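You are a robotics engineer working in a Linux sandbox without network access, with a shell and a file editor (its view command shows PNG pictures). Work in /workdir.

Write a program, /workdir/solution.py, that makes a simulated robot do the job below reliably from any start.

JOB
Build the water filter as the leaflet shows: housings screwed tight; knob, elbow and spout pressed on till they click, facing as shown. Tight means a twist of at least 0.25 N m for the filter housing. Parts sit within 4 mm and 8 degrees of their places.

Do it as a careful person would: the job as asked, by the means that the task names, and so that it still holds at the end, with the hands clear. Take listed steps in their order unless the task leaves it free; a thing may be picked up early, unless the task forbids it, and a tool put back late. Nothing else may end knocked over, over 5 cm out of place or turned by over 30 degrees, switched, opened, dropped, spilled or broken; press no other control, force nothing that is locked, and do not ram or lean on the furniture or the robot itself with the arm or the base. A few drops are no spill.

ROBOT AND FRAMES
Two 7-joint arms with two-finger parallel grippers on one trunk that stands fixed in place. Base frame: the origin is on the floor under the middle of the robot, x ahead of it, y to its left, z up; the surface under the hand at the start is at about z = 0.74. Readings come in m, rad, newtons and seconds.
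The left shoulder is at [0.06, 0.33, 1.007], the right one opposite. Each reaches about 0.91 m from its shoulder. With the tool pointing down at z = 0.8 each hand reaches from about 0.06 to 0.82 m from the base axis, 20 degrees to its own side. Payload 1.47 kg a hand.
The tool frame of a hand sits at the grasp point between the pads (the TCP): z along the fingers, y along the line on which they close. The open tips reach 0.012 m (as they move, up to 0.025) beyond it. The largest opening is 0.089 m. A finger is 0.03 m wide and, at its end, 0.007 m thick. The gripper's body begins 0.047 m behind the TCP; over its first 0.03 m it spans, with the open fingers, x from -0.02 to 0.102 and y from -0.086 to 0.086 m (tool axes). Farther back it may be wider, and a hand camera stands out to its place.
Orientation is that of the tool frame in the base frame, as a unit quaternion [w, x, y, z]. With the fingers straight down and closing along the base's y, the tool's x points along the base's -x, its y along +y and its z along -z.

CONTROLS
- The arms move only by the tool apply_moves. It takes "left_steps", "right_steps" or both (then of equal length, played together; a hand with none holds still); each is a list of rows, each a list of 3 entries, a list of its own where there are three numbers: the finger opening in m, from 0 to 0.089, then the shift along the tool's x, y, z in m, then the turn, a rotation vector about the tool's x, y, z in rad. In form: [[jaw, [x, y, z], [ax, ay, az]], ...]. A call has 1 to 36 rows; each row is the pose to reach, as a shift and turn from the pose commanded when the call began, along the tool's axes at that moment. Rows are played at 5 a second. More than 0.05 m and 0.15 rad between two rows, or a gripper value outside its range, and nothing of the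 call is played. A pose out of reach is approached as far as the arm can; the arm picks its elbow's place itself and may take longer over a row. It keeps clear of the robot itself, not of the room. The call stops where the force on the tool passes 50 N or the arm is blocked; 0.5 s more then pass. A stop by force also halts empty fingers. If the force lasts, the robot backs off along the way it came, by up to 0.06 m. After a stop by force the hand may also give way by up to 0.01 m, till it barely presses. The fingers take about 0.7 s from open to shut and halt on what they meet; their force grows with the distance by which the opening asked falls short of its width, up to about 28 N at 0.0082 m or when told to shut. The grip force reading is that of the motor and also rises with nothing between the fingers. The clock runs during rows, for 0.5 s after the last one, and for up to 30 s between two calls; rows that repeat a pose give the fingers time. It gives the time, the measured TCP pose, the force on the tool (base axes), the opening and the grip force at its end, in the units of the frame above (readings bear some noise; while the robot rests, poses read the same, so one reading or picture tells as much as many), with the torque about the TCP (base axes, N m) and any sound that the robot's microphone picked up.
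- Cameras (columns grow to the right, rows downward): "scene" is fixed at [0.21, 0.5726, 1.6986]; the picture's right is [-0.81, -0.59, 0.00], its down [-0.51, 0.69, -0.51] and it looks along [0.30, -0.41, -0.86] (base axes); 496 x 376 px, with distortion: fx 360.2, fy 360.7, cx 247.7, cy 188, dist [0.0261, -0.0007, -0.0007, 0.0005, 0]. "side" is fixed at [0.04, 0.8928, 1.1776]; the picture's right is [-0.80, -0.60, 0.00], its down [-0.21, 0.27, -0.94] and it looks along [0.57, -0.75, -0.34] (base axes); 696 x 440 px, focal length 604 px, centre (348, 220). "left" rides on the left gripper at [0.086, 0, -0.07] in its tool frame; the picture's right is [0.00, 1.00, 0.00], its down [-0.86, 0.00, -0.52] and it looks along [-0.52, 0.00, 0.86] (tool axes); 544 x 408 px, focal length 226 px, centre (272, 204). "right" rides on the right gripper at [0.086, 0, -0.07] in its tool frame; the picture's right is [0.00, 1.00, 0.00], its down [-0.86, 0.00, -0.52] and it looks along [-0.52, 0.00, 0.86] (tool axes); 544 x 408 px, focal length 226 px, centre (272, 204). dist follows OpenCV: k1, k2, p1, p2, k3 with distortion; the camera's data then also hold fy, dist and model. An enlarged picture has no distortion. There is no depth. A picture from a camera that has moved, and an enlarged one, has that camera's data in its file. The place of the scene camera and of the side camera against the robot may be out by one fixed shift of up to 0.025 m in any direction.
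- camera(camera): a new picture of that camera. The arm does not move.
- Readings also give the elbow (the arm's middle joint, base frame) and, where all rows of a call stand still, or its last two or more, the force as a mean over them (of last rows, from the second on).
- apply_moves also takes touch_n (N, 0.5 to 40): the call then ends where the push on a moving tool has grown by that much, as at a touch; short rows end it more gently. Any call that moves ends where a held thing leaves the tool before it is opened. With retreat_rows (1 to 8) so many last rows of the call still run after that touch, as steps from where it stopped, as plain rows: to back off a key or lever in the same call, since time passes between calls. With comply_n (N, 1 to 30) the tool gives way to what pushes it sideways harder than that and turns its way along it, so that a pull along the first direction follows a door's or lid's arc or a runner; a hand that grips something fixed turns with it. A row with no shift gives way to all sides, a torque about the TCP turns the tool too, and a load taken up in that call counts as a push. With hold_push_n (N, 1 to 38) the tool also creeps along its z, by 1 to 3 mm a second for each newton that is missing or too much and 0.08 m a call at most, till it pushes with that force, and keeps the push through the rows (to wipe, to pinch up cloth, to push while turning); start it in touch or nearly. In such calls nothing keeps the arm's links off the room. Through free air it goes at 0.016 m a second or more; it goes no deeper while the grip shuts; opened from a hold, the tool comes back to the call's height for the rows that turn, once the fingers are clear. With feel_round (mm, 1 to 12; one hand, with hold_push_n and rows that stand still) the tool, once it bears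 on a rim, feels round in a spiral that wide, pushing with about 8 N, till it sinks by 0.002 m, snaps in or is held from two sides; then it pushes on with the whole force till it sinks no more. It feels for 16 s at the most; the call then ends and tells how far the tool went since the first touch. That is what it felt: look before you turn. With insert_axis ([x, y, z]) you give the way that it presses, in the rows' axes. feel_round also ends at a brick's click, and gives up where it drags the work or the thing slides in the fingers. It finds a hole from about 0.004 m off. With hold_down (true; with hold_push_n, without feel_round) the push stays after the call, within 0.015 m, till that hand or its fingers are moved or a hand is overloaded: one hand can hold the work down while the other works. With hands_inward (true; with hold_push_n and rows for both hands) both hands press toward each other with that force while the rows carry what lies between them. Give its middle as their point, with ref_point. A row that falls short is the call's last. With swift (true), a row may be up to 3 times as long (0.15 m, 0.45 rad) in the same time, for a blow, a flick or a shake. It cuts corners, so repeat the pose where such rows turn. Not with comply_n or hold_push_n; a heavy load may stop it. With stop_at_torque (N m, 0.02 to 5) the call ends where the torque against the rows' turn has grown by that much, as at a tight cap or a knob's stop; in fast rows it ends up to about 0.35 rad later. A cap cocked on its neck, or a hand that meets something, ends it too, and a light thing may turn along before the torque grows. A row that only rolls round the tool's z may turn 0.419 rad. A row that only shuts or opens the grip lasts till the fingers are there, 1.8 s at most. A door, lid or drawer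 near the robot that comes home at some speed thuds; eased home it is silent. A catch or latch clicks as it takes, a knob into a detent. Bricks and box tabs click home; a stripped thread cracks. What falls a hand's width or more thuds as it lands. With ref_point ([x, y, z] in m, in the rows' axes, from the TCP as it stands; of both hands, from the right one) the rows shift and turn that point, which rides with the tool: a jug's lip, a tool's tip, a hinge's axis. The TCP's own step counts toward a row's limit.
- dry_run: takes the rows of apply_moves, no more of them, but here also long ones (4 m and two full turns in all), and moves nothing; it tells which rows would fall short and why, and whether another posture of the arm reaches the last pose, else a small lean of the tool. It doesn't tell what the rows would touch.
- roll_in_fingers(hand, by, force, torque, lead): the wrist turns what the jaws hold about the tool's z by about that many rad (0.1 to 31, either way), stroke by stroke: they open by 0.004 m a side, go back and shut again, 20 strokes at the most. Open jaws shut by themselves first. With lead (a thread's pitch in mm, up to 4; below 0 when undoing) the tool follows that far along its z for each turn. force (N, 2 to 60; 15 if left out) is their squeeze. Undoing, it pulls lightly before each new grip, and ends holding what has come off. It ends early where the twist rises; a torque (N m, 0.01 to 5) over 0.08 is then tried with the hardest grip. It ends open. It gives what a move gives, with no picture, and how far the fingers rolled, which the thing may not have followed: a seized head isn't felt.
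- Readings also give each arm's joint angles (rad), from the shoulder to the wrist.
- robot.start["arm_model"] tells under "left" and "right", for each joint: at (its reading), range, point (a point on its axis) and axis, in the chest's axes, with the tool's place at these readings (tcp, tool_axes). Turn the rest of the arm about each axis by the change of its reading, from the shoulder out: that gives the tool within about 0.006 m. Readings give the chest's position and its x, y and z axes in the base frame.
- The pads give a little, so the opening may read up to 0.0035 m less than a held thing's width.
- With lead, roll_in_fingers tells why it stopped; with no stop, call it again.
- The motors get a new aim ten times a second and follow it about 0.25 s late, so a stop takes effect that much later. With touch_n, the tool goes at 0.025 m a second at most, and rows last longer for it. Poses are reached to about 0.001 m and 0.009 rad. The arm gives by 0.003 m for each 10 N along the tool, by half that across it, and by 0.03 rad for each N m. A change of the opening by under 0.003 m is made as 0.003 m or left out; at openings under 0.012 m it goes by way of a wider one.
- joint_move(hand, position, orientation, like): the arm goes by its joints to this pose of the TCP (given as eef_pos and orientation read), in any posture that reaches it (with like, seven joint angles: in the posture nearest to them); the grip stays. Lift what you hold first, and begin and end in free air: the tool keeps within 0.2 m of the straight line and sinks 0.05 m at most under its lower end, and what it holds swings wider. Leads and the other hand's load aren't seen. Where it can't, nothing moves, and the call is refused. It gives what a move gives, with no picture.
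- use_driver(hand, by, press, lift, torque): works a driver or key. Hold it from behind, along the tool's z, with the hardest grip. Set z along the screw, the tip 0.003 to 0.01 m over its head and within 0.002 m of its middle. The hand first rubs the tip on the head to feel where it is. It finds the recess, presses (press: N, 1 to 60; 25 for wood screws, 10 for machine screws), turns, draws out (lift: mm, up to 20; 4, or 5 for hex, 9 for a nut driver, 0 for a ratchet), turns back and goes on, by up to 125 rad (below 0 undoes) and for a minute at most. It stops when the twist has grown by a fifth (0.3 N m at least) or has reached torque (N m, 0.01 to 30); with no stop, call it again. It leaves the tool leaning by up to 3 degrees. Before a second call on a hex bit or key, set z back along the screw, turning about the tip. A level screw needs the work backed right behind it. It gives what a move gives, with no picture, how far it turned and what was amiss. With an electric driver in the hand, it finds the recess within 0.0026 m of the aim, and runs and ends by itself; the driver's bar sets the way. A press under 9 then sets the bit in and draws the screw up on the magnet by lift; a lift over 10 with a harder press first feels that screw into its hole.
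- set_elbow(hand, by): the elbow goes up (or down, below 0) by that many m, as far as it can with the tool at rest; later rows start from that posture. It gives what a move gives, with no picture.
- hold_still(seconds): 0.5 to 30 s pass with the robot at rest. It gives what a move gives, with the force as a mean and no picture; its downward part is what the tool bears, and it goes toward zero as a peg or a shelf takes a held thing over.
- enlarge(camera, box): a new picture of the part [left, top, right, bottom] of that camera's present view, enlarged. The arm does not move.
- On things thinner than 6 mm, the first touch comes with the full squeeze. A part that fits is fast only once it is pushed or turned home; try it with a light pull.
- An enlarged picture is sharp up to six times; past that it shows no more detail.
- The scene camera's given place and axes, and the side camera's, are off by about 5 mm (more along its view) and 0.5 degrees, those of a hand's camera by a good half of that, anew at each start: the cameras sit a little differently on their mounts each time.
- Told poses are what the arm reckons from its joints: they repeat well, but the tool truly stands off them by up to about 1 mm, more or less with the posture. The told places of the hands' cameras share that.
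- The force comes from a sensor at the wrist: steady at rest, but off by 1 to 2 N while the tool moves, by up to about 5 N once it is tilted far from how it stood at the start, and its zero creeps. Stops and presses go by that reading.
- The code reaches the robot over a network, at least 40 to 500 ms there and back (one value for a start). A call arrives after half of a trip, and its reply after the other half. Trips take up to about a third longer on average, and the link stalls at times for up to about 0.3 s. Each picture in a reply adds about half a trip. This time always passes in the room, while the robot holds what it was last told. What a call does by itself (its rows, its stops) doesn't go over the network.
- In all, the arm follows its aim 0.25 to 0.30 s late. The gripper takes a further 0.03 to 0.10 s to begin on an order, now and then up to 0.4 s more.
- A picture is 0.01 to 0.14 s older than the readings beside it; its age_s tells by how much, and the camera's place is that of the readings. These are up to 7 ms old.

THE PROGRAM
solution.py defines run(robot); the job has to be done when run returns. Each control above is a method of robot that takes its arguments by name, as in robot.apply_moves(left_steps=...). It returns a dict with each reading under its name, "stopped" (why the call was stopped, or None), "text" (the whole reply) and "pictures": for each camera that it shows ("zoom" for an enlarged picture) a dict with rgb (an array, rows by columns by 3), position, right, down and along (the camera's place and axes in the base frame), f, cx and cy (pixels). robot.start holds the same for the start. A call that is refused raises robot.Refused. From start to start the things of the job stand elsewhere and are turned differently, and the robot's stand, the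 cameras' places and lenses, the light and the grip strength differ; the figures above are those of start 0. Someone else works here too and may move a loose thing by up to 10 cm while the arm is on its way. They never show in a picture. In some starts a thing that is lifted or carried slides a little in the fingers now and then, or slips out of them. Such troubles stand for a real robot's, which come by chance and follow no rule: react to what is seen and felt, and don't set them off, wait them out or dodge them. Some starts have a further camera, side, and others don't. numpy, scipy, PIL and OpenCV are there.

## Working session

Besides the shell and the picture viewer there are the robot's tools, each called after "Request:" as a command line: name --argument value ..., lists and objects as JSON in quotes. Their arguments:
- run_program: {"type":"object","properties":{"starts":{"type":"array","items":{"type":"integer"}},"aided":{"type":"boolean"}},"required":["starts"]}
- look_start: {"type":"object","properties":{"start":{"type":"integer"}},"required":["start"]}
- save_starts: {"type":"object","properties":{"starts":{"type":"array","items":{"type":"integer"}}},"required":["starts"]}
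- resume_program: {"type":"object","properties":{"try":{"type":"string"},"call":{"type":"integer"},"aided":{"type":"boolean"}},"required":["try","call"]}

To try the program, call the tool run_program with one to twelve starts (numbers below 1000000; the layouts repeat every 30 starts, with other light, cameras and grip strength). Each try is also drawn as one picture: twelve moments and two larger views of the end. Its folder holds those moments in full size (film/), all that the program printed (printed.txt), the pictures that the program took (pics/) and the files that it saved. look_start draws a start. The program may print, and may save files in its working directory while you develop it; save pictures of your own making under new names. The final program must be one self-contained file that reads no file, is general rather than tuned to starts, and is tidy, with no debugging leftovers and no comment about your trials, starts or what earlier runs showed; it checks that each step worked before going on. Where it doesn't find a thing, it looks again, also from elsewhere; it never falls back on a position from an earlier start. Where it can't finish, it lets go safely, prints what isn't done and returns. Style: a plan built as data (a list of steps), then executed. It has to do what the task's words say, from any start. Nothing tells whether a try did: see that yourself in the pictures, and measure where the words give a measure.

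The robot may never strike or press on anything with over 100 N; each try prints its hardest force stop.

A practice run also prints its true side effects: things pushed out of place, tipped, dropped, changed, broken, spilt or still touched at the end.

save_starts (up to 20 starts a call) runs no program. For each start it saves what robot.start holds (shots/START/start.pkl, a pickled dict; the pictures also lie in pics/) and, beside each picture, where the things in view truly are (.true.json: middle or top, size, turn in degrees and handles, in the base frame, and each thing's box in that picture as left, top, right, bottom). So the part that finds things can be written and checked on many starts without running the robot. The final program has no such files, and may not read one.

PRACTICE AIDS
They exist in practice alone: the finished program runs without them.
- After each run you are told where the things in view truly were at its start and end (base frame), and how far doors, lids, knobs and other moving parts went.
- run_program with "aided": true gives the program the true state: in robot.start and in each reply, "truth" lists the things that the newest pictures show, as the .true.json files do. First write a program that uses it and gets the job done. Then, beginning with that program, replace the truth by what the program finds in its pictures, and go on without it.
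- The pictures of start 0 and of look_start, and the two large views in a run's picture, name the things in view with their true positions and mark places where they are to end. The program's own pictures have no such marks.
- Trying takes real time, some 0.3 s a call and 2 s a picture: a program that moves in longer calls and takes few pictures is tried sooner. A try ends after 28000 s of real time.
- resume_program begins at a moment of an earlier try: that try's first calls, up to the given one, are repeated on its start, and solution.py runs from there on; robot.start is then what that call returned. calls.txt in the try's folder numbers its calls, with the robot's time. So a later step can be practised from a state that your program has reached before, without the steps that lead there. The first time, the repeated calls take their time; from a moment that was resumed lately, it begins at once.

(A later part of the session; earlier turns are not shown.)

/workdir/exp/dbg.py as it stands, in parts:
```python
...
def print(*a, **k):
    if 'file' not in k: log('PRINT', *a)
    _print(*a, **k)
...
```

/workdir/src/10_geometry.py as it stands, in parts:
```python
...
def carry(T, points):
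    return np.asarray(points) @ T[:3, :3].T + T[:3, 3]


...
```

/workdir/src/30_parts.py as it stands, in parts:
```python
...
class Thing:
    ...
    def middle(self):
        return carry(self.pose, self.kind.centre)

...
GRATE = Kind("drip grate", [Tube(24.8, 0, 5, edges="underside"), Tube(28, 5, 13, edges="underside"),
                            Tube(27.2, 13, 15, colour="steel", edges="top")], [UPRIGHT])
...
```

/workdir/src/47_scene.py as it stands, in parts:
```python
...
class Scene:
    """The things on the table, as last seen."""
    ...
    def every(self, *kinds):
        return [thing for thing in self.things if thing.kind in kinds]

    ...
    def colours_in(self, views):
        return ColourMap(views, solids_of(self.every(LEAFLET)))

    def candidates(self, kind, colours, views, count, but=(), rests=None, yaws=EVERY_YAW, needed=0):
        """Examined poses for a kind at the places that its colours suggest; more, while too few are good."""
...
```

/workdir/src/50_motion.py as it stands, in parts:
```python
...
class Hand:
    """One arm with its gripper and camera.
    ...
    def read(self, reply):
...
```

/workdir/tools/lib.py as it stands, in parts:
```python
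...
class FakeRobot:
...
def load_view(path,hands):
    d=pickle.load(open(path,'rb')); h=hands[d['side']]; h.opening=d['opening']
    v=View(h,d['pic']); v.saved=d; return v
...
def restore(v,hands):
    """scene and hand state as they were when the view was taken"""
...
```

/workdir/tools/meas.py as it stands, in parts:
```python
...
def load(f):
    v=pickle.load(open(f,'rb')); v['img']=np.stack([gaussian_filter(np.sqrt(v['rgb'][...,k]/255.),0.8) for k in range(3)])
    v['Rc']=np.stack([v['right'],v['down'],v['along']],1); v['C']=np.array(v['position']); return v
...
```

```bash
cd /workdir && cat src/47_scene.py && cat tools/lib.py tools/stray.py && ls tools runs | head -80
```

```text
# ---------------------------------------------------------------- what is where

EVERY_YAW = np.arange(0, 360, 15) * DEG
FACING = np.arange(-30, 31, 5) * DEG
PLAIN, GOOD, SURE, CLEAR, SEEN = 0.6, 0.5, 0.4, 0.4, 0.3
LOOSE_KINDS = [*CARTRIDGES.values(), *[PLUG] * 3, *[HOUSING] * 3, KNOB, ELBOW, CUP, GRATE]
HOLDERS = {RING: 20 * MM, SPOUT: 28 * MM}


def overlap(a, b):
    """How deep the surface of one thing lies inside the other; below zero, how far apart they are."""
    if np.linalg.norm(a.middle - b.middle) > a.kind.reach + b.kind.reach + 0.01:
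        return -np.inf
    points = carry(a.pose, np.vstack([a.kind.cloud, a.kind.centre]))
    return -min(s.depth(carry(inverse(b.pose @ s.pose), points)).min() for s in b.kind.solids)


def solids_of(things):
    return [pair for thing in things for pair in thing.placed_solids()]


class Scene:
    """The things on the table, as last seen."""

    def __init__(self):
        self.things = []

    def every(self, *kinds):
        return [thing for thing in self.things if thing.kind in kinds]

    def screens(self, but=()):
        """The solids that can hide things; the clear housings do not count."""
        return [pair for pair in solids_of(thing for thing in self.things if thing not in but)
                if pair[1].colour != "glass"]

    def floor(self, point):
        """The height of the top on which a thing would rest at this point."""
        for thing in self.every(BASE, RACK, STAND):
            plate = thing.kind.solids[0]
            if (np.abs(carry(inverse(thing.pose @ plate.pose), point)[:2]) < plate.half[:2]).all():
                return thing.pose[2, 3] + 2 * plate.half[2]
        return TABLE

    def colours_in(self, views):
        return ColourMap(views, solids_of(self.every(LEAFLET)))

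    def candidates(self, kind, colours, views, count, but=(), rests=None, yaws=EVERY_YAW, needed=0):
        """Examined poses for a kind at the places that its colours suggest; more, while too few are good."""
        finds, others = [], [thing for thing in self.things if thing not in but]
        left = {False: 3 * count, True: 3}
        for poses in colours.places(kind, rests or [shift(z=TABLE) @ T for T in kind.rests], yaws):
            rise = 0 if rests or not poses else self.floor(carry(poses[0], kind.centre)) - TABLE
            poses = [shift(z=rise) @ T for T in poses if left[rise > 0]]
            poses = [T for T in poses if all(overlap(Thing(kind, T), other) < 8 * MM for other in others)]
            if poses:
                finds.append(examine(kind, poses, views, self.screens(but)))
                left[rise > 0] -= 1
            good = [carry(find.pose, kind.centre) for find in finds if find.score > GOOD]
            apart = sum(all(np.linalg.norm(a - b) > 0.02 for b in good[:i]) for i, a in enumerate(good))
            if left[False] <= (2 * count if apart >= needed else 0):
                break
        return finds

    def claim(self, wanted, finds, least=SURE):
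        """Give the best finds that do not overlap to the things wanted; gives those left without.

        The grate comes last, as its plain outline fits the cup too.
        """
        wanted, taken = list(wanted), []
        for find in sorted(finds, key=lambda find: (find.kind is GRATE, -find.score)):
            here = Thing(find.kind, find.pose)
            suitors = [thing for thing in wanted if thing.kind is find.kind]
            apart = all(max(overlap(here, t), overlap(t, here)) < 4 * MM and distance(t.pose, here.pose) > 0.012
                        for t in taken)
            if find.score > least and suitors and apart:
                thing = min(suitors, key=lambda thing: np.linalg.norm(thing.middle - here.middle))
                thing.built_in &= here.sits_at(thing.pose)
                thing.pose = find.pose
                wanted.remove(thing)
                taken.append(thing)
        self.things += [thing for thing in taken if thing not in self.things]
        return wanted

    def search(self, wanted, views, least, **how):
        """Look for the things in the pictures; gives those that were not found."""
        if not wanted:
            return []
        colours = self.colours_in(views)
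        finds = [find for kind, count in Counter(thing.kind for thing in wanted).items()
                 for find in self.candidates(kind, colours, views, count + 4, wanted, needed=count, **how)]
        return self.claim(wanted, finds, least)

    def leaning_candidates(self, thing, views, but):
        """Examined poses round a thing's last place, in which it leans on others or lies the wrong way up."""
        others, finds, tried = [other for other in self.things if other not in but], [], []
        colours = ColourMap(views, solids_of(self.every(LEAFLET)), solids_of(others),
                            thing.middle[:2] + [[-0.25], [0.25]])
        for T in colours.best_fits(thing.kind, thing.kind.tipped())[:600]:
            here = Thing(thing.kind, T)
            novel = all(np.abs(here.cloud - cloud).max() > max(6 * MM, here.kind.reach / 7) for cloud in tried)
            if len(tried) < 30 and novel and all(overlap(here, other) < 8 * MM for other in others):
                tried.append(here.cloud)
                finds.append(examine_leaning(thing.kind, T, views, self.screens(but)))
        best = sorted(finds, key=lambda find: -find.score)[:6]
        return finds + [examine_leaning(thing.kind, find.pose, views, self.screens(but)) for find in best]

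    def weigh(self, find, wanted, views):
        """Lower the score of a find that is mostly hidden, lies inside another thing, rests on nothing or is a mirage.

        The empty cup has the grate's outline, but not its holes.
        """
        here, screens = Thing(find.kind, find.pose), self.screens(wanted)
        depth = max(overlap(here, other) for other in self.things if other not in wanted)
        flat = here.cloud[:, 2].min() < TABLE + 5 * MM and (not here.leans or here.pose[2, 2] < -0.99)
        mirages = sum(np.linalg.norm(point - here.middle) < 0.01
                      for thing in wanted if thing.kind is find.kind for point in thing.mirages)
        shown = np.mean(sorted(view.shows(here.cloud, screens).mean() for view in views)[-2:])
        trust = ramp(shown, 0.2, 0.65) * ramp(depth, 0.012, 0.005) * 0.85 ** mirages
        trust *= 1 if flat or depth > -6 * MM else 0.6
        if find.kind is GRATE and any(distance(cup.pose, here.pose) < 0.03 for cup in self.every(CUP)):
            trust *= ramp(colour_share("busy", GRATE.tints(find.pose)[0][1], views, ()), -0.25, 0.3)
        return find._replace(score=find.score * trust)

    def search_closely(self, wanted, views, least):
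        """Look for things that went astray: also on the deck, at their haunts, and leaning on others."""
        colours, screens, finds = self.colours_in(views), self.screens(wanted), []
        for thing in wanted:
            kind, thing.strayed = thing.kind, True
            some = self.candidates(kind, colours, views, 5, wanted, needed=1)
            deck_high = [raised(T, TABLE + DECK * MM) for T in kind.rests]
            some += [find for find in self.candidates(kind, colours, views, 5, wanted, deck_high)
                     if self.floor(carry(find.pose, kind.centre)) > TABLE + 2 * BOARD * MM]
            if kind in HOLDERS:
                some += self.candidates(kind, colours, views, 3, wanted, [shift(z=TABLE + HOLDERS[kind])])
            some += [examine(kind, [T], views, screens) for T in (thing.pose, *thing.haunts)]
            some += [examine_leaning(kind, raised(find.pose, 0.005), views, screens)
                     for find in sorted(some, key=lambda find: -find.score)[:4]]
            some = [self.weigh(find, wanted, views) for find in some]
            if max(find.score for find in some) < PLAIN or thing.leans:
                some += [self.weigh(find, wanted, views) for find in self.leaning_candidates(thing, views, wanted)]
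            finds += some
        return self.claim(wanted, finds, least)

    def reconsider(self, thing, views, score):
        """Try every way that a thing could lie in its place; gives whether one beats the score clearly."""
        place = shift(*thing.middle[:2], self.floor(thing.middle))
        poses = [place @ T for group in resting_poses(thing.kind, thing.kind.rests, EVERY_YAW) for T in group]
        find = examine(thing.kind, poses, views, self.screens([thing]))
        better = find.score > max(score + 0.15, SURE)
        if better:
            thing.pose = find.pose
        return better

    def move_base(self, T):
        """Note that the base stands at T, with all that is built in."""
        base = self.every(BASE)[0]
        push = T @ inverse(base.pose)
        for thing in self.things:
            if thing is base or thing.built_in:
                thing.pose = push @ thing.pose

    def doubtful(self, views):
        """The loose things that the pictures should show in their places, and do not."""
        result = []
        for thing in self.every(RING, SPOUT, *LOOSE_KINDS):
            screens = self.screens([thing])
            shown = [v for v in views if v.shows(thing.cloud, screens).mean() > 0.6]
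            if shown and not thing.fast:
                T, support = fit(thing.kind, thing.pose, shown, (2, 2, 0, 0, 0, 3), screens=screens)
                if support * np.sqrt(colour_fit(thing.kind, T, shown, screens)) < SEEN / (1 + thing.built_in):
                    result.append(thing)
        return result

    def take_stock(self, views, least):
        """Find whatever is still missing, the large things first; gives those that did not score the least."""
        def lacking(kinds):
            return [Thing(kind, np.eye(4)) for kind in dict.fromkeys(kinds)
                    for _ in range(kinds.count(kind) - len(self.every(kind)))]

        missing = []
        for kinds, height in (([RING] * 3, HOLDERS[RING]), ([LEAFLET], 0), ([SPOUT], HOLDERS[SPOUT])):
            missing += self.search(lacking(kinds), views, least, rests=[shift(z=TABLE + height)], yaws=FACING)
        rings, spouts = sorted(self.every(RING), key=lambda ring: ring.middle[1]), self.every(SPOUT)
        if len(rings) == 3 and not self.every(RACK):
            across = np.cross(rings[2].middle - rings[0].middle, Z)
            self.things.append(Thing(RACK, frame((*rings[1].middle[:2], TABLE), Z, across)))
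            for ring in rings:
                ring.pose = frame(ring.pose[:3, 3], Z, across)
        if spouts and not self.every(STAND):
            guess = frame((*spouts[0].pose[:2, 3], TABLE), Z, spouts[0].pose[:3, 0])
            self.things.append(Thing(STAND, locate(STAND, guess, views, (2, 2, 0, 0, 0, 6))[0]))
        return missing + self.search(lacking(LOOSE_KINDS), views, least)

    def note_clutter(self, views):
        """Box in whatever else stands on the table: places that no picture shows as wood or as a known thing."""
        colours = ColourMap(views, solids_of(self.things))
        heights = np.zeros(colours.shape)
        for z in np.arange(0.006, 0.25, 0.012):
            solid = (colours.level("other", TABLE + z) > 0.8) & (heights > z - 0.02)
            heights[solid] = z + 0.006
        tall = cv2.morphologyEx((heights > 0.03).astype(np.uint8), cv2.MORPH_OPEN, np.ones((5, 5), np.uint8))
        count, labels = cv2.connectedComponents(tall)
        for label in range(1, count):
            cells = np.argwhere(labels == label)
            centre, size, angle = cv2.minAreaRect((colours.corner + CELL * cells).astype(np.float32) / MM)
            box = Block(*((-side / 2, side / 2) for side in size), (0, heights[labels == label].max() / MM))
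            place = shift(*np.array(centre) * MM, TABLE) @ turn(Z, angle * DEG)
            self.things.append(Thing(Kind("other thing", [box], sure=False), place))
import sys, os, glob, pickle, time, json
os.environ['OMP_NUM_THREADS']='1'; os.environ['OPENBLAS_NUM_THREADS']='1'
src=''.join(open(f).read() for f in sorted(glob.glob('/workdir/src/*.py')))
exec(compile(src,'src','exec'))
np.set_printoptions(precision=4, suppress=True, linewidth=200)
class FakeRobot:
    def __init__(s,n): s.start=pickle.load(open(f'/workdir/shots/{n%30}/start.pkl','rb'))
def load_view(path,hands):
    d=pickle.load(open(path,'rb')); h=hands[d['side']]; h.opening=d['opening']
    v=View(h,d['pic']); v.saved=d; return v
def load_run(dirn,n):
    r=FakeRobot(n); hands={s:Hand(r,s) for s in ('left','right')}
    return hands,[load_view(f,hands) for f in sorted(glob.glob(dirn+'/v*.pkl'))]
def survey_dir(n): return '/workdir/runs/%s_start%d'%('011' if n==0 else '012',n)
def bgr(v): return cv2.cvtColor((v.rgb*255).astype('u1'),cv2.COLOR_RGB2BGR)
def draw(v,things,scale=1,img=None,col=(0,255,0),screens=()):
    if img is None: img=cv2.resize(bgr(v),None,fx=scale,fy=scale,interpolation=cv2.INTER_CUBIC)
    for kind,T in things:
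        m=v.visible_edges(T,kind,screens)
        for p in m.pixels: cv2.circle(img,(int(round(((p[0]+.5)*scale-.5)*16)),int(round(((p[1]+.5)*scale-.5)*16))),int(16*0.8),col,-1,cv2.LINE_AA,4)
    return img
def montage(imgs,cols,path,scale=1):
    h=max(i.shape[0] for i in imgs); w=max(i.shape[1] for i in imgs); rows=(len(imgs)+cols-1)//cols
    out=np.zeros((rows*h,cols*w,3),'u1')
    for k,i in enumerate(imgs): out[k//cols*h:k//cols*h+i.shape[0],k%cols*w:k%cols*w+i.shape[1]]=i
    cv2.imwrite(path,cv2.resize(out,None,fx=scale,fy=scale,interpolation=cv2.INTER_AREA))
KINDS={k.name:k for k in [BASE,RING,PLUG,HOUSING,KNOB,ELBOW,CUP,GRATE,SPOUT,RACK,STAND,LEAFLET,*CARTRIDGES.values()]}
def load_scene(n):
    d={}
    for f in glob.glob('/workdir/exp/scenes*.pkl'): d.update(pickle.load(open(f,'rb')))
    S=Scene(); S.things=[Thing(KINDS[k],T) for k,T in d[n]]; r=FakeRobot(n)
    return S,[Hand(r,s) for s in ('left','right')]
def describe(m):
    if not m: return 'none'
    h=m.hold; G=m.target.pose@h
    f=lambda T:'yaw%d lean%d'%(heading(-T[:3,0])/DEG,angle_between(T[:3,2],-Z)/DEG)
    return '%s c%.1f w%.0f p%d>%s z%.1f %s'%(m.hand.side[0],m.cost,m.grip.width*1000,m.grip.pitch,f(G),m.target.pose[2,2],m.target.pose[:2,3].round(2))
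def restore(v,hands):
    """scene and hand state as they were when the view was taken"""
    d=v.saved; h=hands[d['side']]; h.lens_error=d['lens']; h.offset=d.get('offset',np.eye(4)); h.wood=d['wood']
    S=Scene()
    for t in d['things']:
        if t[0] in KINDS: S.things.append(Thing(KINDS[t[0]],t[1])); S.things[-1].built_in=len(t)>2 and t[2]
    for h_ in S.every(HOUSING):
        for t in S.things: t.fast|=bool(h_.built_in and t.built_in and np.linalg.norm((t.middle-h_.middle)[:2])<0.01)
    return S
exec(open('/workdir/tools/lib.py').read())
def case(run,n,ks,name):
    hands={s:Hand(FakeRobot(n),s) for s in ('left','right')}
    V=[load_view(f'/workdir/runs/{run}_start{n}/v{k:03d}.pkl',hands) for k in ks]
    for v in V[::-1]: S=restore(v,hands)
    for h in hands.values(): h.aim=h.pose=h.home
    c=[t for t in S.things if t.kind.name==name and not t.built_in]
    th=max(c,key=lambda t:t.middle[2])
    return S,V,th,list(hands.values())
def crop(v,kind,T,W=300,label=''):
    c=v.project(carry(T,kind.centre)); r=max(kind.reach*1.35,0.05)*v.pixels_per_metre(carry(T,kind.centre)); s=W/(2*r)
    A=np.array([[s,0,W/2-s*c[0]],[0,s,W/2-s*c[1]]]); im=cv2.warpAffine(bgr(v),A,(W,W),flags=cv2.INTER_CUBIC)
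    for p in v.visible_edges(T,kind).pixels: cv2.circle(im,tuple(int(x) for x in (A@np.append(p,1))*16),14,(0,255,0),-1,cv2.LINE_AA,4)
    cv2.putText(im,label,(4,16),0,.5,(0,255,255),1); return im
def brief(f): return '%.2f %s z%.2f y%.2f'%(f.score,carry(f.pose,f.kind.centre).round(3),f.pose[2,2],f.pose[2,1])
SP={70:113,71:117,74:105,77:92,78:111,79:97,103:118}
runs:
001_start0
004_start0
005_start0
006_start0
007_start0
008_start0
009_start0
010_start1
010_start3
010_start4
010_start9
011_start0
012_start1
012_start10
012_start11
012_start12
012_start2
012_start3
012_start4
012_start5
012_start6
012_start7
012_start8
012_start9
013_start0
013_start1
013_start12
013_start3
013_start5
013_start6
014_start12
014_start6
015_start0
015_start1
015_start2
015_start3
015_start4
015_start5
015_start7
015_start8
016_start0
016_start1
016_start2
016_start4
016_start5
016_start7
017_start0
017_start1
017_start2
017_start3
017_start4
017_start5
017_start6
017_start7
017_start8
017_start9
018_start0
019_start10
019_start11
019_start12
019_start13
019_start14
019_start15
019_start16
019_start17
019_start18
019_start19
019_start30
019_start34
020_start10
020_start11
020_start12
020_start13
020_start14
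020_start15
020_start16
020_start17
020_start18
020_start19
```

```bash
cd /workdir && cat src/30_parts.py src/45_finding.py
```

```text
# ---------------------------------------------------------------- the parts

class Kind:
    """The shape of a part, upright as it is built in, and the ways it can lie on a top.

    Hints are shapes that only tell which colour is to be seen there.
    """

    def __init__(self, name, solids, rests=(), round_=True, hints=(), sure=True):
        self.name, self.solids, self.round, self.sure = name, solids, round_, sure
        self.cloud = np.vstack([carry(s.pose, s.surface(7 * MM)) for s in solids])
        self.centre = (self.cloud.min(0) + self.cloud.max(0)) / 2
        self.reach = np.linalg.norm(self.cloud - self.centre, axis=1).max()
        self.height = self.cloud[:, 2].max()
        self.rests = [self.resting(R) for R in rests]
        tinted = [s for s in (*solids, *hints) if s.colour]
        self.colours = [(colour, np.vstack([carry(s.pose, s.filling()) for s in tinted if s.colour == colour]))
                        for colour in sorted({s.colour for s in tinted})]

    def tints(self, T):
        """The colours to be seen at a pose, each with its points; glass that stands shows only at its top."""
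        lowest = 0.9 * self.height if T[2, 2] > 0.9 else -np.inf
        return [(colour, carry(T, points[points[:, 2] > lowest] if colour == "glass" else points))
                for colour, points in self.colours]

    def resting(self, R):
        """The pose, turned by R, that has its middle over the origin and rests on z = 0."""
        middle = carry(R, self.centre)
        lowest = min(carry(R @ s.pose, s.surface(1.5 * MM))[:, 2].min() for s in self.solids)
        return shift(-middle[0], -middle[1], -lowest) @ R

    def off_rest(self, T):
        """The angle between poses and the nearest way of resting on a top."""
        ups = np.array([rest[2, :3] for rest in self.rests])
        if self.round:
            return np.abs(np.arccos(np.clip(T[..., 2, 2:3], -1, 1)) - np.arccos(ups[:, 2])).min(-1)
        return np.arccos(np.clip(T[..., 2, :3] @ ups.T, -1, 1)).min(-1)

    def tipped(self):
        """Poses in which a part may lean on others or, unless its two ends are alike, lie the wrong way up."""
        farthest = 180 if len(self.solids) > 1 else 90
        pitches, rolls = (range(0, farthest + 1, 18), [0]) if self.round else ((72, 90, 108), range(0, 360, 18))
        rests = [self.resting(turn(Y, pitch * DEG) @ turn(Z, roll * DEG)) for pitch, roll in product(pitches, rolls)]
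        return [raised(T, TABLE + height * MM) for T in rests for height in (0, BOARD, DECK)]


class Thing:
    """A part on the table.

    haunts are the poses that it was lately taken from or brought to, mirages the places where
    a closer look did not find it, and screwed is how far (rad) it has been turned down a thread.
    """

    def __init__(self, kind, T):
        self.kind, self.pose, self.haunts, self.mirages = kind, T, [], []
        self.built_in = self.fast = self.strayed = False
        self.screwed = 0.0

    @property
    def middle(self):
        return carry(self.pose, self.kind.centre)

    @property
    def cloud(self):
        return carry(self.pose, self.kind.cloud)

    @property
    def leans(self):
        return self.pose[2, 2] < 0.99 and self.kind.off_rest(self.pose) > 8 * DEG

    def sits_at(self, seat):
        askew = (angle_between(self.pose[:3, 2], seat[:3, 2]) if self.kind.round
                 else np.linalg.norm(rotation_vector(self.pose, seat)))
        return distance(self.pose, seat) < 4 * MM and askew < 7 * DEG

    def placed_solids(self):
        return [(self.pose, solid) for solid in self.kind.solids]


def spout_solids():
    bend = np.linspace(0, np.pi, 11)
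    course = [(0, 0, 30)] + [(35.5 * np.cos(a) - 35.5, 0, 103 + 35.5 * np.sin(a)) for a in bend]
    course = np.array(course + [(-71, 0, 89)], float)
    pipe = [Tube(4.6, 0, np.linalg.norm(b - a), at=a, axis=b - a, edges="sides", colour="busy")
            for a, b in zip(course, course[1:])]
    return [Tube(5.5, -16, 0, bevel=0.6, edges="foot sides"), Tube(8.8, 0, 30)] + pipe


UPRIGHT, ON_SIDE, UPSIDE_DOWN = np.eye(4), turn(Y, 90 * DEG), turn(Y, 180 * DEG)
DECK = 32
NECKS = [(0, 85), (0, 0), (0, -85)]
INLET, OUTLET, VALVE, CUP_SEAT = (-71, 100), (10, -165), (-71.3, -85), (-61.2, -165)

PLINTH = ((-98.3, 48.3), (-197.2, 127.3), (0, DECK))
OUTLINE = Kind("outline of the base", [Block(*PLINTH, edges="top")], round_=False)
BASE = Kind("base", [Block(*PLINTH, colour="white")]
            + [Tube(22, 0, 14.5, 19.8, at=(*at, DECK), colour="dark") for at in NECKS]
            + [Tube(7, 0, 17, at=(*at, DECK), edges="") for at in NECKS]
            + [Tube(12, 0, 17, 5.8, at=(*at, DECK), colour="dark") for at in (INLET, OUTLET)]
            + [Tube(9.8, 0, 2, at=(*VALVE, DECK)), Tube(3.5, 2, 16, at=(*VALVE, DECK), edges=""),
               Tube(31.5, 0, 5.5, 28.7, at=(*CUP_SEAT, DECK), edges="")], [UPRIGHT], round_=False)
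RING = Kind("sealing ring", [Hoop(28, 0, 4, 22.5, colour="red")], [UPRIGHT])
CARTRIDGES = {name: Kind(name + " cartridge", [Tube(17.5, 0, 74, 7.7, colour=side)], [UPRIGHT, ON_SIDE],
                         hints=[Tube(17.5, 72, 74, 7.7, colour=top)])
              for name, side, top in (("white", "pale", "white"), ("black", "dark", "grey"), ("blue", "blue", "blue"))}
PLUG = Kind("end plug", [Tube(7, 0.8, 9, bevel=0.1, edges="foot sides"), Tube(14.9, 9.1, 16.9, colour="green", bevel=0),
                         Tube(6.2, 0, 9, edges=""), Tube(13.8, 8, 18, edges="")],
            [UPRIGHT, UPSIDE_DOWN, ON_SIDE, turn(Y, 45 * DEG)])
HOUSING = Kind("filter housing", [Tube(28.5, 0, 14, 24, colour="dark"), Tube(26, 14, 95.4, colour="glass", bevel=0.2),
                                  Tube(22.5, 94, 98, colour="glass", edges="")],
               [UPRIGHT, turn(Y, 91.7 * DEG), UPSIDE_DOWN])
KNOB = Kind("tap knob", [Tube(14, 0, 19, colour="dark", bevel=0.6)], [UPRIGHT, ON_SIDE])
ELBOW = Kind("inlet elbow", [Tube(5.5, 0, 16, colour="blue", bevel=0.6),
                             Tube(9.5, 16, 39.5, colour="blue", bevel=0.1),
                             Tube(7.3, 39.5, 42, edges="top"),
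                             Tube(6.5, 8, 17, at=(0, 0, 32), axis=Y, colour="blue", bevel=0.1),
                             Tube(4.5, 17, 30, at=(0, 0, 32), axis=Y, colour="blue", bevel=0.6)],
             [turn(Y, side * 90 * DEG) @ turn(Z, -side * 9.6 * DEG) for side in (1, -1)], round_=False)
CUP = Kind("drip cup", [Tube(28, 0, 20, 25.3, colour="dark"), Tube(25.3, 0, 2, colour="dark", edges="")], [UPRIGHT])
GRATE = Kind("drip grate", [Tube(24.8, 0, 5, edges="underside"), Tube(28, 5, 13, edges="underside"),
                            Tube(27.2, 13, 15, colour="steel", edges="top")], [UPRIGHT])
SPOUT = Kind("spout", spout_solids(), [turn(X, 90 * DEG), turn(X, -90 * DEG)], round_=False)

BOARD = 11.7
RACK = Kind("ring rack", [Block((-34, 34), (-126, 126), (0, BOARD), edges="top")]
            + [Block((side * 13, side * 35), (y - 3, y + 3), (BOARD, 20))
               for side in (-1, 1) for y in (-85, 0, 85)], round_=False)
STAND = Kind("spout stand", [Block((-45, 45), (-35, 125), (0, BOARD), edges="top"),
                             Tube(10, BOARD, 28), Tube(10, BOARD, 28, 5.8, at=(0, 90, 0))], round_=False)
SLOPE = turn(Y, -55 * DEG)
LEAFLET = Kind("leaflet", [Block((0, 320), (-210, 210), (-3, 0), SLOPE, edges="top"),
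                           Block((0, 180), (-210, 210), (0, 3))], round_=False,
               hints=[Block((5, 90), (-230, 230), (-1, 0), SLOPE, "grey"),
                      Block((-16, -6), (-210, 210), (0, 1), colour="wood")]
               + [Block((0, 90), (side * 218, side * 230), (-1, 0), SLOPE, "wood") for side in (-1, 1)])


# ---------------------------------------------------------------- finding

CELL = 0.004
WORK_AREA = ((0.2, -0.72), (1.0, 0.72))
Find = namedtuple("Find", "score kind pose")


def wood_tone(views):
    samples = np.vstack([tones(v.rgb)[v.open_sight()][::17] for v in views])
    return np.median(samples[samples[:, 0] - samples[:, 1] > 0.25], axis=0)


def halo(kind, T):
    """Points round a part, on the top that it rests on."""
    foot = (*carry(T, kind.centre)[:2], carry(T, kind.cloud)[:, 2].min() + MM)
    return around(np.arange(12) * np.pi / 6) * (kind.reach + 0.012) + foot


def resting_poses(kind, rests, yaws):
    """For each way of resting, the poses at the yaws that look different."""
    return [[turn(Z, yaw) @ rest for yaw in ([0] if kind.round and abs(rest[2, 2]) > 0.99 else yaws)] for rest in rests]


class ColourMap:
    """The colours that a set of views shows on level grids over the table.

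    What is seen on the known solids counts for less, above all if they are round or it is plain and light.
    """

    def __init__(self, views, screens, known=(), area=WORK_AREA):
        tubes = [pair for pair in known if isinstance(pair[1], Tube)]
        self.sights = [(v, (v.open_sight() & v.past(screens, 2)).astype(np.float32),
                        np.where(v.past(known, 2), 1, 0.4 + 0.3 * v.past(tubes, 2) - 0.0015 * v.colour("deck")))
                       for v in views]
        self.corner = np.array(area[0])
        self.shape = tuple(np.ceil((area[1] - self.corner) / CELL).astype(int))
        self.levels = {}

    def warp(self, view, layer, z):
        grid = np.array([[0, CELL, self.corner[0]], [CELL, 0, self.corner[1]], [0, 0, z], [0, 0, 1]])
        lens = np.array([[view.focal, 0, view.principal[0]], [0, view.focal, view.principal[1]], [0, 0, 1]])
        return cv2.warpPerspective(layer, lens @ (inverse(view.camera) @ grid)[:3], self.shape[::-1],
                                   flags=cv2.INTER_LINEAR | cv2.WARP_INVERSE_MAP).astype(np.float32)

    def level(self, colour, z):
        """The mean fit to a colour at a height, over the views that show the place."""
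        key = colour, round(z / 0.006)
        if key not in self.levels:
            total, weight = 0.0, 0.3
            for view, sight, worth in self.sights:
                seen = self.warp(view, sight, key[1] * 0.006)
                total = total + seen * self.warp(view, worth * view.colour(colour), key[1] * 0.006) / 255
                weight = weight + seen
            self.levels[key] = total / weight
        return self.levels[key]

    def share(self, colour, points):
        """For each cell, how well the points fit a colour if their origin is moved there."""
        total = np.zeros(self.shape, np.float32)
        for x, y, z in points:
            move = np.array([[1, 0, -round(y / CELL)], [0, 1, -round(x / CELL)]], np.float32)
            total += cv2.warpAffine(self.level(colour, z), move, self.shape[::-1], flags=cv2.INTER_NEAREST)
        return total / len(points)

    def match(self, kind, T):
        shares = [self.share(colour, points) for colour, points in kind.tints(T)]
        if kind.reach < 0.1:
            ground = self.share("ground", halo(kind, T))
            return (np.mean(shares, axis=0) + np.min(shares, axis=0)) / 2 * np.sqrt(ground)
        return np.mean(shares, axis=0)

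    def places(self, kind, rests, yaws):
        """The likeliest places by colour alone, best first, each with the poses worth trying there."""
        groups = resting_poses(kind, rests, yaws)
        matches = [np.stack([self.match(kind, T) for T in group]) for group in groups]
        best = cv2.GaussianBlur(np.concatenate(matches).max(0), (0, 0), 0.8)
        cells = np.argwhere((best == maximum_filter(best, 5)) & (best > 0.2))
        for i, j in sorted(cells, key=lambda cell: -best[cell[0], cell[1]]):
            poses = []
            for group, match in zip(groups, matches):
                near = match[:, max(i - 2, 0):i + 3, max(j - 2, 0):j + 3]
                by_yaw = near.max((1, 2))
                peaks = np.flatnonzero(by_yaw >= maximum_filter(by_yaw, 3, mode="wrap"))
                for k in sorted(peaks, key=lambda k: -by_yaw[k])[:3]:
                    cell = np.array(np.unravel_index(near[k].argmax(), near[k].shape)) + np.maximum((i - 2, j - 2), 0)
                    if by_yaw[k] > 0.75 * best[i, j]:
                        poses.append(shift(*(self.corner + CELL * cell)) @ group[k])
            yield poses

    def best_fits(self, kind, rests):
        """Each of the rests, at each of many yaws, moved to where its colours fit best; the best first."""
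        fits = []
        for T in sum(resting_poses(kind, rests, np.arange(0, 2 * np.pi, 0.009 / kind.reach)), []):
            match = np.mean([self.share(colour, points) for colour, points in kind.tints(T)], axis=0)
            cell = np.array(np.unravel_index(match.argmax(), match.shape))
            fits.append((match.max(), shift(*(self.corner + CELL * cell)) @ T))
        return [T for _, T in sorted(fits, key=lambda one: -one[0])]


def colour_share(colour, points, views, screens):
    values = np.concatenate([v.lookup(v.colour(colour), v.project(points)[v.shows(points, screens)])
                             for v in views] + [[]])
    return values.sum() / 255 / (len(values) + 0.2 * len(points))


def colour_fit(kind, T, views, screens=()):
    """How well the pictures show the part's colours where T puts it."""
    return float(np.mean([colour_share(colour, points, views, screens) for colour, points in kind.tints(T)]))


def fit_on_stem(T, views, screens):
    """Refine the pose of a spout that stands in a bush, where it can lean a little."""
    return fit(SPOUT, T, views, (2, 2, 0, 2, 2, 4), (3, 2, 1.2, 0.7), screens, pose(T[:3, 3]))


def examine(kind, poses, views, screens=()):
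    """Fit the best of some rough poses to the pictures, and score it by edges and colour."""
    views = [v for v in views if v.may_show(kind, poses[0])]
    tries = []
    for T in poses:
        spans = (8, 8, 0, 0, 0, 0 if kind.round and abs(T[2, 2]) > 0.99 else 10)
        begin, edges = sweep(kind, T, views, spans, screens)
        colour = colour_fit(kind, moved(T, kind, begin), views, screens)
        tries.append((edges * np.sqrt(colour) * (1.1 if T[2, 2] > 0.99 else 1), T, spans, begin))
    best = max(tries, key=lambda one: one[0])
    rivals = [one for one in tries if one[0] > 0.8 * best[0] and abs(one[1][2, 2] - best[1][2, 2]) > 0.2]
    finalists = [best] + sorted(rivals, key=lambda one: -one[0])[:1]
    fits = [fit(kind, T, views, spans, screens=screens, begin=begin) for _, T, spans, begin in finalists]
    fits += [fit_on_stem(T, views, screens) for T, _ in fits if kind is SPOUT and T[2, 2] > 0.99]
    return max((judged(kind, *one, views, screens) for one in fits), key=lambda find: find.score)


def examine_leaning(kind, T, views, screens):
    """Fit a part near a rough pose, where it may lean on something."""
    views = [v for v in views if v.may_show(kind, T)]
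    T = moved(T, kind, sweep(kind, T, views, (7, 7, 0, 0, 0, 0 if kind.reach < 0.04 else 5), screens)[0])
    T, support = fit(kind, T, views, (8, 8, 10, 15, 15, 0 if kind.round else 15), (5, 4, 3, 2, 1.2, 0.7), screens,
                     T @ pose(kind.centre))
    return judged(kind, T, 0.85 * support, views, screens)


def judged(kind, T, support, views, screens):
    """Score a fitted pose by its edges, its colours and the bare ground round it.

    The leaflet is printed with edges all over, so its colours count for more.
    """
    colour = colour_fit(kind, T, views, screens)
    if kind is LEAFLET:
        return Find(colour ** 3 * ramp(support, 0, 0.35), kind, T)
    alone = 1.0
    if kind.reach < 0.1:
        ground = colour_share("ground", halo(kind, T), views, [*screens, *Thing(kind, T).placed_solids()])
        alone = ramp(ground, -0.3, 0.5) * (carry(T, kind.cloud)[:, 2].min() > TABLE - 3 * MM)
    return Find(support * np.sqrt(colour) * alone, kind, T)


def pad_outline(opening):
    """Points and tangents along the edges of the two pads, in the tool's frame."""
    tip, points, tangents = tip_reach(opening) - 0.8 * MM, [], []
    for y in (-opening / 2, opening / 2):
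        for start, way, length in (((-14.7 * MM, y, tip - 3 * MM), -Z, 20),
                                   ((-12 * MM, y, tip), X, 24),
                                   ((14.7 * MM, y + np.sign(y) * 1.5 * MM, tip), np.sign(y) * Y, 4)):
            points.append(np.array(start) + np.arange(length)[:, None] * MM * way)
            tangents.append(np.tile(way, (length, 1)))
    return np.vstack(points), np.vstack(tangents)


def calibrate(hand, base, base_views, pad_view):
    """Find how the camera truly sits on the hand, from pictures of the base and of the pads.

    The unknowns are the camera's offset (6), the base's offset (6) and the pads' gap (1).
    """
    spread = np.array([3, 3, 6, 0, 0, 0, 5, 5, 1, 0, 0, 0, 0.01]) * MM
    spread[[3, 4, 5, 9, 10, 11, 12]] = 0.5 * DEG, 0.5 * DEG, 0.5 * DEG, 0.1 * DEG, 0.1 * DEG, 2 * DEG, 0.01
    hand.lens_error = np.eye(4)
    corners = np.array([(*at, DECK + 8) for at in NECKS + [INLET, OUTLET]]) * MM
    sighted = [v.project(carry(locate(BASE, base, [v], (12, 12, 6, 0, 0, 1.5))[0], corners)) for v in base_views]

    def placed(x, i):
        if i < len(base_views):
            return moved(base, BASE, x[6:12])
        return pad_view.tool @ np.diag([1, 1 + x[12], 1, 1])

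    def pixels(x, i, view, points):
        return view.project(carry(placed(x, i), points), view.told @ nudge(x[:6]))

    def gather(x):
        hand.lens_error = nudge(x[:6])
        marks = [v.visible_edges(placed(x, 0), BASE) for v in base_views]
        return marks + [pad_view.marks(placed(x, len(marks)), *pad_outline(pad_view.opening))]

    def misfit(x):
        return np.concatenate([(pixels(x, i, v, corners) - sighted[i]).ravel()
                               for i, v in enumerate(base_views)] + [x / spread])

    rough = least_squares(misfit, np.zeros(13), x_scale=spread, loss="soft_l1").x
    x, support = settle(rough, spread, (2, 1.5, 1, 0.7, 0.6), gather, lambda x, i, m: pixels(x, i, m.view, m.points))
    hand.lens_error = nudge(x[:6])
    return placed(x, 0), support
```

```bash
cd /workdir && ls tools exp | tr '\n' ' '; cat > /tmp/t5.py <<'E'
exec(open('/workdir/tools/lib.py').read())
# offline survey check on the recent runs
import sys
for d in sys.argv[1:]:
    n=int(d.split('start')[1])
    hands={s:Hand(FakeRobot(n),s) for s in ('left','right')}
    V=[load_view(f'{d}/v{k:03d}.pkl',hands) for k in range(1,11)]
    last=load_view(f'{d}/v019.pkl',hands); S0=restore(last,hands)
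    for k in (14,18):
        v=load_view(f'{d}/v{k:03d}.pkl',hands)
    # lens errors from later views
    for f in sorted(glob.glob(d+'/v*.pkl'))[19:60]:
        dd=pickle.load(open(f,'rb')); h=hands[dd['side']]; h.lens_error=dd['lens']; h.offset=dd['offset']; h.wood=dd['wood']
    S=Scene(); S.things=[t for t in S0.things if t.kind is not GRATE]
    g0=S0.every(GRATE)[0]
    t=time.time()
    finds=S.candidates(GRATE,S.colours_in(V),V,5,[],needed=1)
    finds.sort(key=lambda f:-f.score)
    print(n,g0.middle.round(3),' | '.join('%.2f %s'%(f.score,carry(f.pose,GRATE.centre).round(3)[:2]) for f in finds[:3]),'%.0fs'%(time.time()-t),flush=True)
E
ls -d runs/023* runs/022* | head -30 | xargs -n 12 -P 2 python3 /tmp/t5.py
```

```text
exp: calib.pkl dbg.py e1.py e10.py e16.py e17.py e18.py e19.py e2.py e3.py e4.py e5.py e6.py e7.py e8.py e9.py lib0.py scenes0.pkl scenes6.pkl  tools: build.sh cal_left.pkl cal_right.pkl ctx.sh drops.py evalheld.py evalheld2.py evalport.py evalreview.py evalring.py evalscene.py fk.py heldstats.py hover.py lib.py meas.py meas2.py meas3.py meas4.py meas_base.py mont.py ortho0.py plantest.py raw.py show.py slides.py stats.py stray.py sub.py top.py why.py 34 [0.345 0.091 0.747] 0.77 [0.345 0.091] | 0.20 [0.774 0.442] | 0.19 [0.656 0.032] 2s
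33 [0.7   0.43  0.747] 0.66 [0.7  0.43] | 0.28 [ 0.923 -0.442] | 0.25 [ 0.896 -0.497] 2s
37 [0.381 0.163 0.747] 0.89 [0.381 0.163] | 0.18 [ 0.666 -0.083] | 0.14 [0.547 0.49 ] 2s
34 [0.345 0.09  0.747] 0.79 [0.345 0.09 ] | 0.28 [ 0.376 -0.038] | 0.18 [ 0.401 -0.089] 2s
35 [0.465 0.373 0.747] 0.88 [0.465 0.373] | 0.75 [0.703 0.404] | 0.30 [ 0.314 -0.127] 2s
36 [0.414 0.252 0.747] 0.91 [0.414 0.252] | 0.47 [0.66  0.319] | 0.21 [ 0.758 -0.374] 3s
37 [0.381 0.163 0.747] 0.85 [0.381 0.163] | 0.23 [ 0.666 -0.084] | 0.17 [ 0.807 -0.203] 2s
38 [0.695 0.348 0.747] 0.76 [0.694 0.348] | 0.40 [0.701 0.267] | 0.18 [0.369 0.376] 2s
39 [0.627 0.553 0.747] 0.87 [0.627 0.553] | 0.21 [0.512 0.289] | 0.20 [0.513 0.078] 2s
43 [0.387 0.558 0.747] 0.92 [0.387 0.558] | 0.43 [ 0.531 -0.032] | 0.36 [ 0.53  -0.024] 2sTraceback (most recent call last):
  File "/tmp/t5.py", line 17, in <module>
    finds=S.candidates(GRATE,S.colours_in(V),V,5,[],needed=1)
                             ~~~~~~~~~~~~^^^
  File "src", line 900, in colours_in
  File "src", line 686, in __init__
  File "src", line 512, in colour
TypeError: unsupported operand type(s) for -: 'float' and 'NoneType'
Traceback (most recent call last):
  File "/tmp/t5.py", line 17, in <module>
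    finds=S.candidates(GRATE,S.colours_in(V),V,5,[],needed=1)
                             ~~~~~~~~~~~~^^^
  File "src", line 900, in colours_in
  File "src", line 686, in __init__
  File "src", line 512, in colour
TypeError: unsupported operand type(s) for -: 'float' and 'NoneType'
```

```bash
cd /workdir && ls -d runs/02[23]*; grep SCENE runs/02[23]_start35/log.txt | cut -c1-1200; sed -n '/^def tones/,/def past/p' src/40_vision.py | head -120
```

```text
runs/022_start33
runs/022_start34
runs/022_start35
runs/022_start36
runs/022_start37
runs/022_start38
runs/022_start39
runs/022_start43
runs/022_start46
runs/022_start60
runs/022_start73
runs/022_start76
runs/023_start34
runs/023_start37
runs/023_start43
runs/023_start60
runs/023_start61
runs/023_start62
runs/023_start63
runs/023_start65
runs/023_start66
runs/023_start67
runs/023_start68
runs/023_start69
[59 118s] SCENE [('base', [0.564, 0.101, 0.764]), ('sealing ', [0.707, 0.075, 0.762]), ('sealing ', [0.704, 0.16, 0.762]), ('sealing ', [0.7, 0.245, 0.762]), ('leaflet', [0.875, 0.147, 0.87]), ('spout', [0.625, -0.234, 0.832]), ('ring rac', [0.704, 0.16, 0.75]), ('spout st', [0.658, -0.188, 0.754]), ('end plug', [0.412, 0.241, 0.749]), ('black ca', [0.554, 0.384, 0.777]), ('inlet el', [0.412, -0.324, 0.748]), ('end plug', [0.516, 0.451, 0.749]), ('white ca', [0.582, 0.527, 0.777]), ('tap knob', [0.814, -0.17, 0.75]), ('filter h', [0.548, -0.164, 0.767]), ('filter h', [0.531, -0.33, 0.767]), ('blue car', [0.816, 0.441, 0.777]), ('end plug', [0.619, 0.356, 0.749]), ('drip cup', [0.7, 0.405, 0.75]), ('drip gra', [0.465, 0.373, 0.747]), ('filter h', [0.336, -0.146, 0.767]), ('other th', [0.642, -0.674, 0.818]), ('other th', [0.758, -0.56, 0.806]), ('other th', [0.82, -0.588, 0.794]), ('other th', [0.952, -0.562, 0.782]),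 ('other th', [0.95, -0.394, 0.77]), ('other th', [0.966, -0.462, 0.77])]
def tones(rgb):
    """Redness, blueness and lightness, as logarithms."""
    red, green, blue = np.moveaxis(np.log(cv2.GaussianBlur(rgb, (0, 0), 0.8) + 0.02), -1, 0)
    return np.stack([red - green, blue - green, green], axis=-1)


def colour_layers(tone):
    """How well each pixel fits the parts' colours, from its tone against the table's wood."""
    red, blue, light = np.moveaxis(tone, -1, 0)
    cool = blue - red
    plain = ramp(cool, 0.95, 0.75) * ramp(red + blue, -0.45, -0.25)
    grey = ramp(cool, 0.17, 0.35) * plain
    slope = np.hypot(*np.gradient(light))
    layers = {"grey": grey,
              "busy": ramp(cv2.GaussianBlur(slope, (0, 0), 1.5), 0.03, 0.09),
              "white": grey * ramp(light, -0.3, 0.1),
              "glass": grey * ramp(light, -0.7, -0.4) * ramp(light, 0.55, 0.25),
              "dark": np.maximum(grey * ramp(light, 0.15, -0.2), ramp(light, -0.9, -1.2) * plain),
              "pale": ramp(cool, 0.06, 0.2) * plain * ramp(light, -0.8, -0.3),
              "red": ramp(red, 0.12, 0.35),
              "green": ramp(red + blue, -0.4, -0.7) * ramp(red, -0.3, -0.5),
              "blue": ramp(cool, 0.75, 1.05) * ramp(blue, 0.35, 0.5),
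              "wood": ramp(np.hypot(red, blue), 0.22, 0.12) * ramp(light, -1.2, -0.9)}
    layers["other"] = 1 - layers["wood"]
    layers["deck"] = grey * ramp(light, -0.6, -0.3) * (1 - layers["busy"])
    layers["steel"] = np.maximum(grey * ramp(light, -1.1, -0.7), layers["busy"])
    layers["ground"] = np.maximum(layers["wood"], grey * ramp(light, 0.0, 0.3))
    return {name: (255 * layer).astype(np.uint8) for name, layer in layers.items()}


class View:
    """One picture of a hand's camera, with the place that it was taken from."""

    def __init__(self, hand, picture):
        self.hand, self.opening = hand, hand.opening
        axes = np.stack([picture[name] for name in ("right", "down", "along")], axis=1)
        self.told = pose(picture["position"], Rotation.from_matrix(axes).as_matrix())
        self.focal = picture["f"]
        self.principal = np.array([picture["cx"], picture["cy"]]) - 0.5
        self.rgb = np.asarray(picture["rgb"], np.float32) / 255
        self.size = np.array(self.rgb.shape[1::-1])
        self.smooth = cv2.GaussianBlur(np.sqrt(self.rgb), (0, 0), 0.8)
        self.made = {}

    @property
    def camera(self):
        return self.hand.offset @ self.told @ self.hand.lens_error

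    @property
    def tool(self):
        return self.hand.offset @ self.told @ inverse(CAMERA_MOUNT)

    def project(self, points, camera=None):
        local = carry(inverse(self.camera if camera is None else camera), points)
        return self.focal * local[..., :2] / np.maximum(local[..., 2:], 1e-3) + self.principal

    def pixels_per_metre(self, point):
        return self.focal / max(carry(inverse(self.camera), point)[2], 0.03)

    def inside(self, pixels, margin=1):
        return ((pixels >= margin) & (pixels <= self.size - 1 - margin)).all(-1)

    def lookup(self, layer, pixels):
        cells = np.clip(np.rint(pixels), 0, self.size - 1).astype(int)
        return layer[cells[..., 1], cells[..., 0]]

    def own_solids(self):
        return [(self.tool, solid) for solid in finger_solids(self.opening) + HAND_BODY[:1]]

    def past(self, screens, margin):
```

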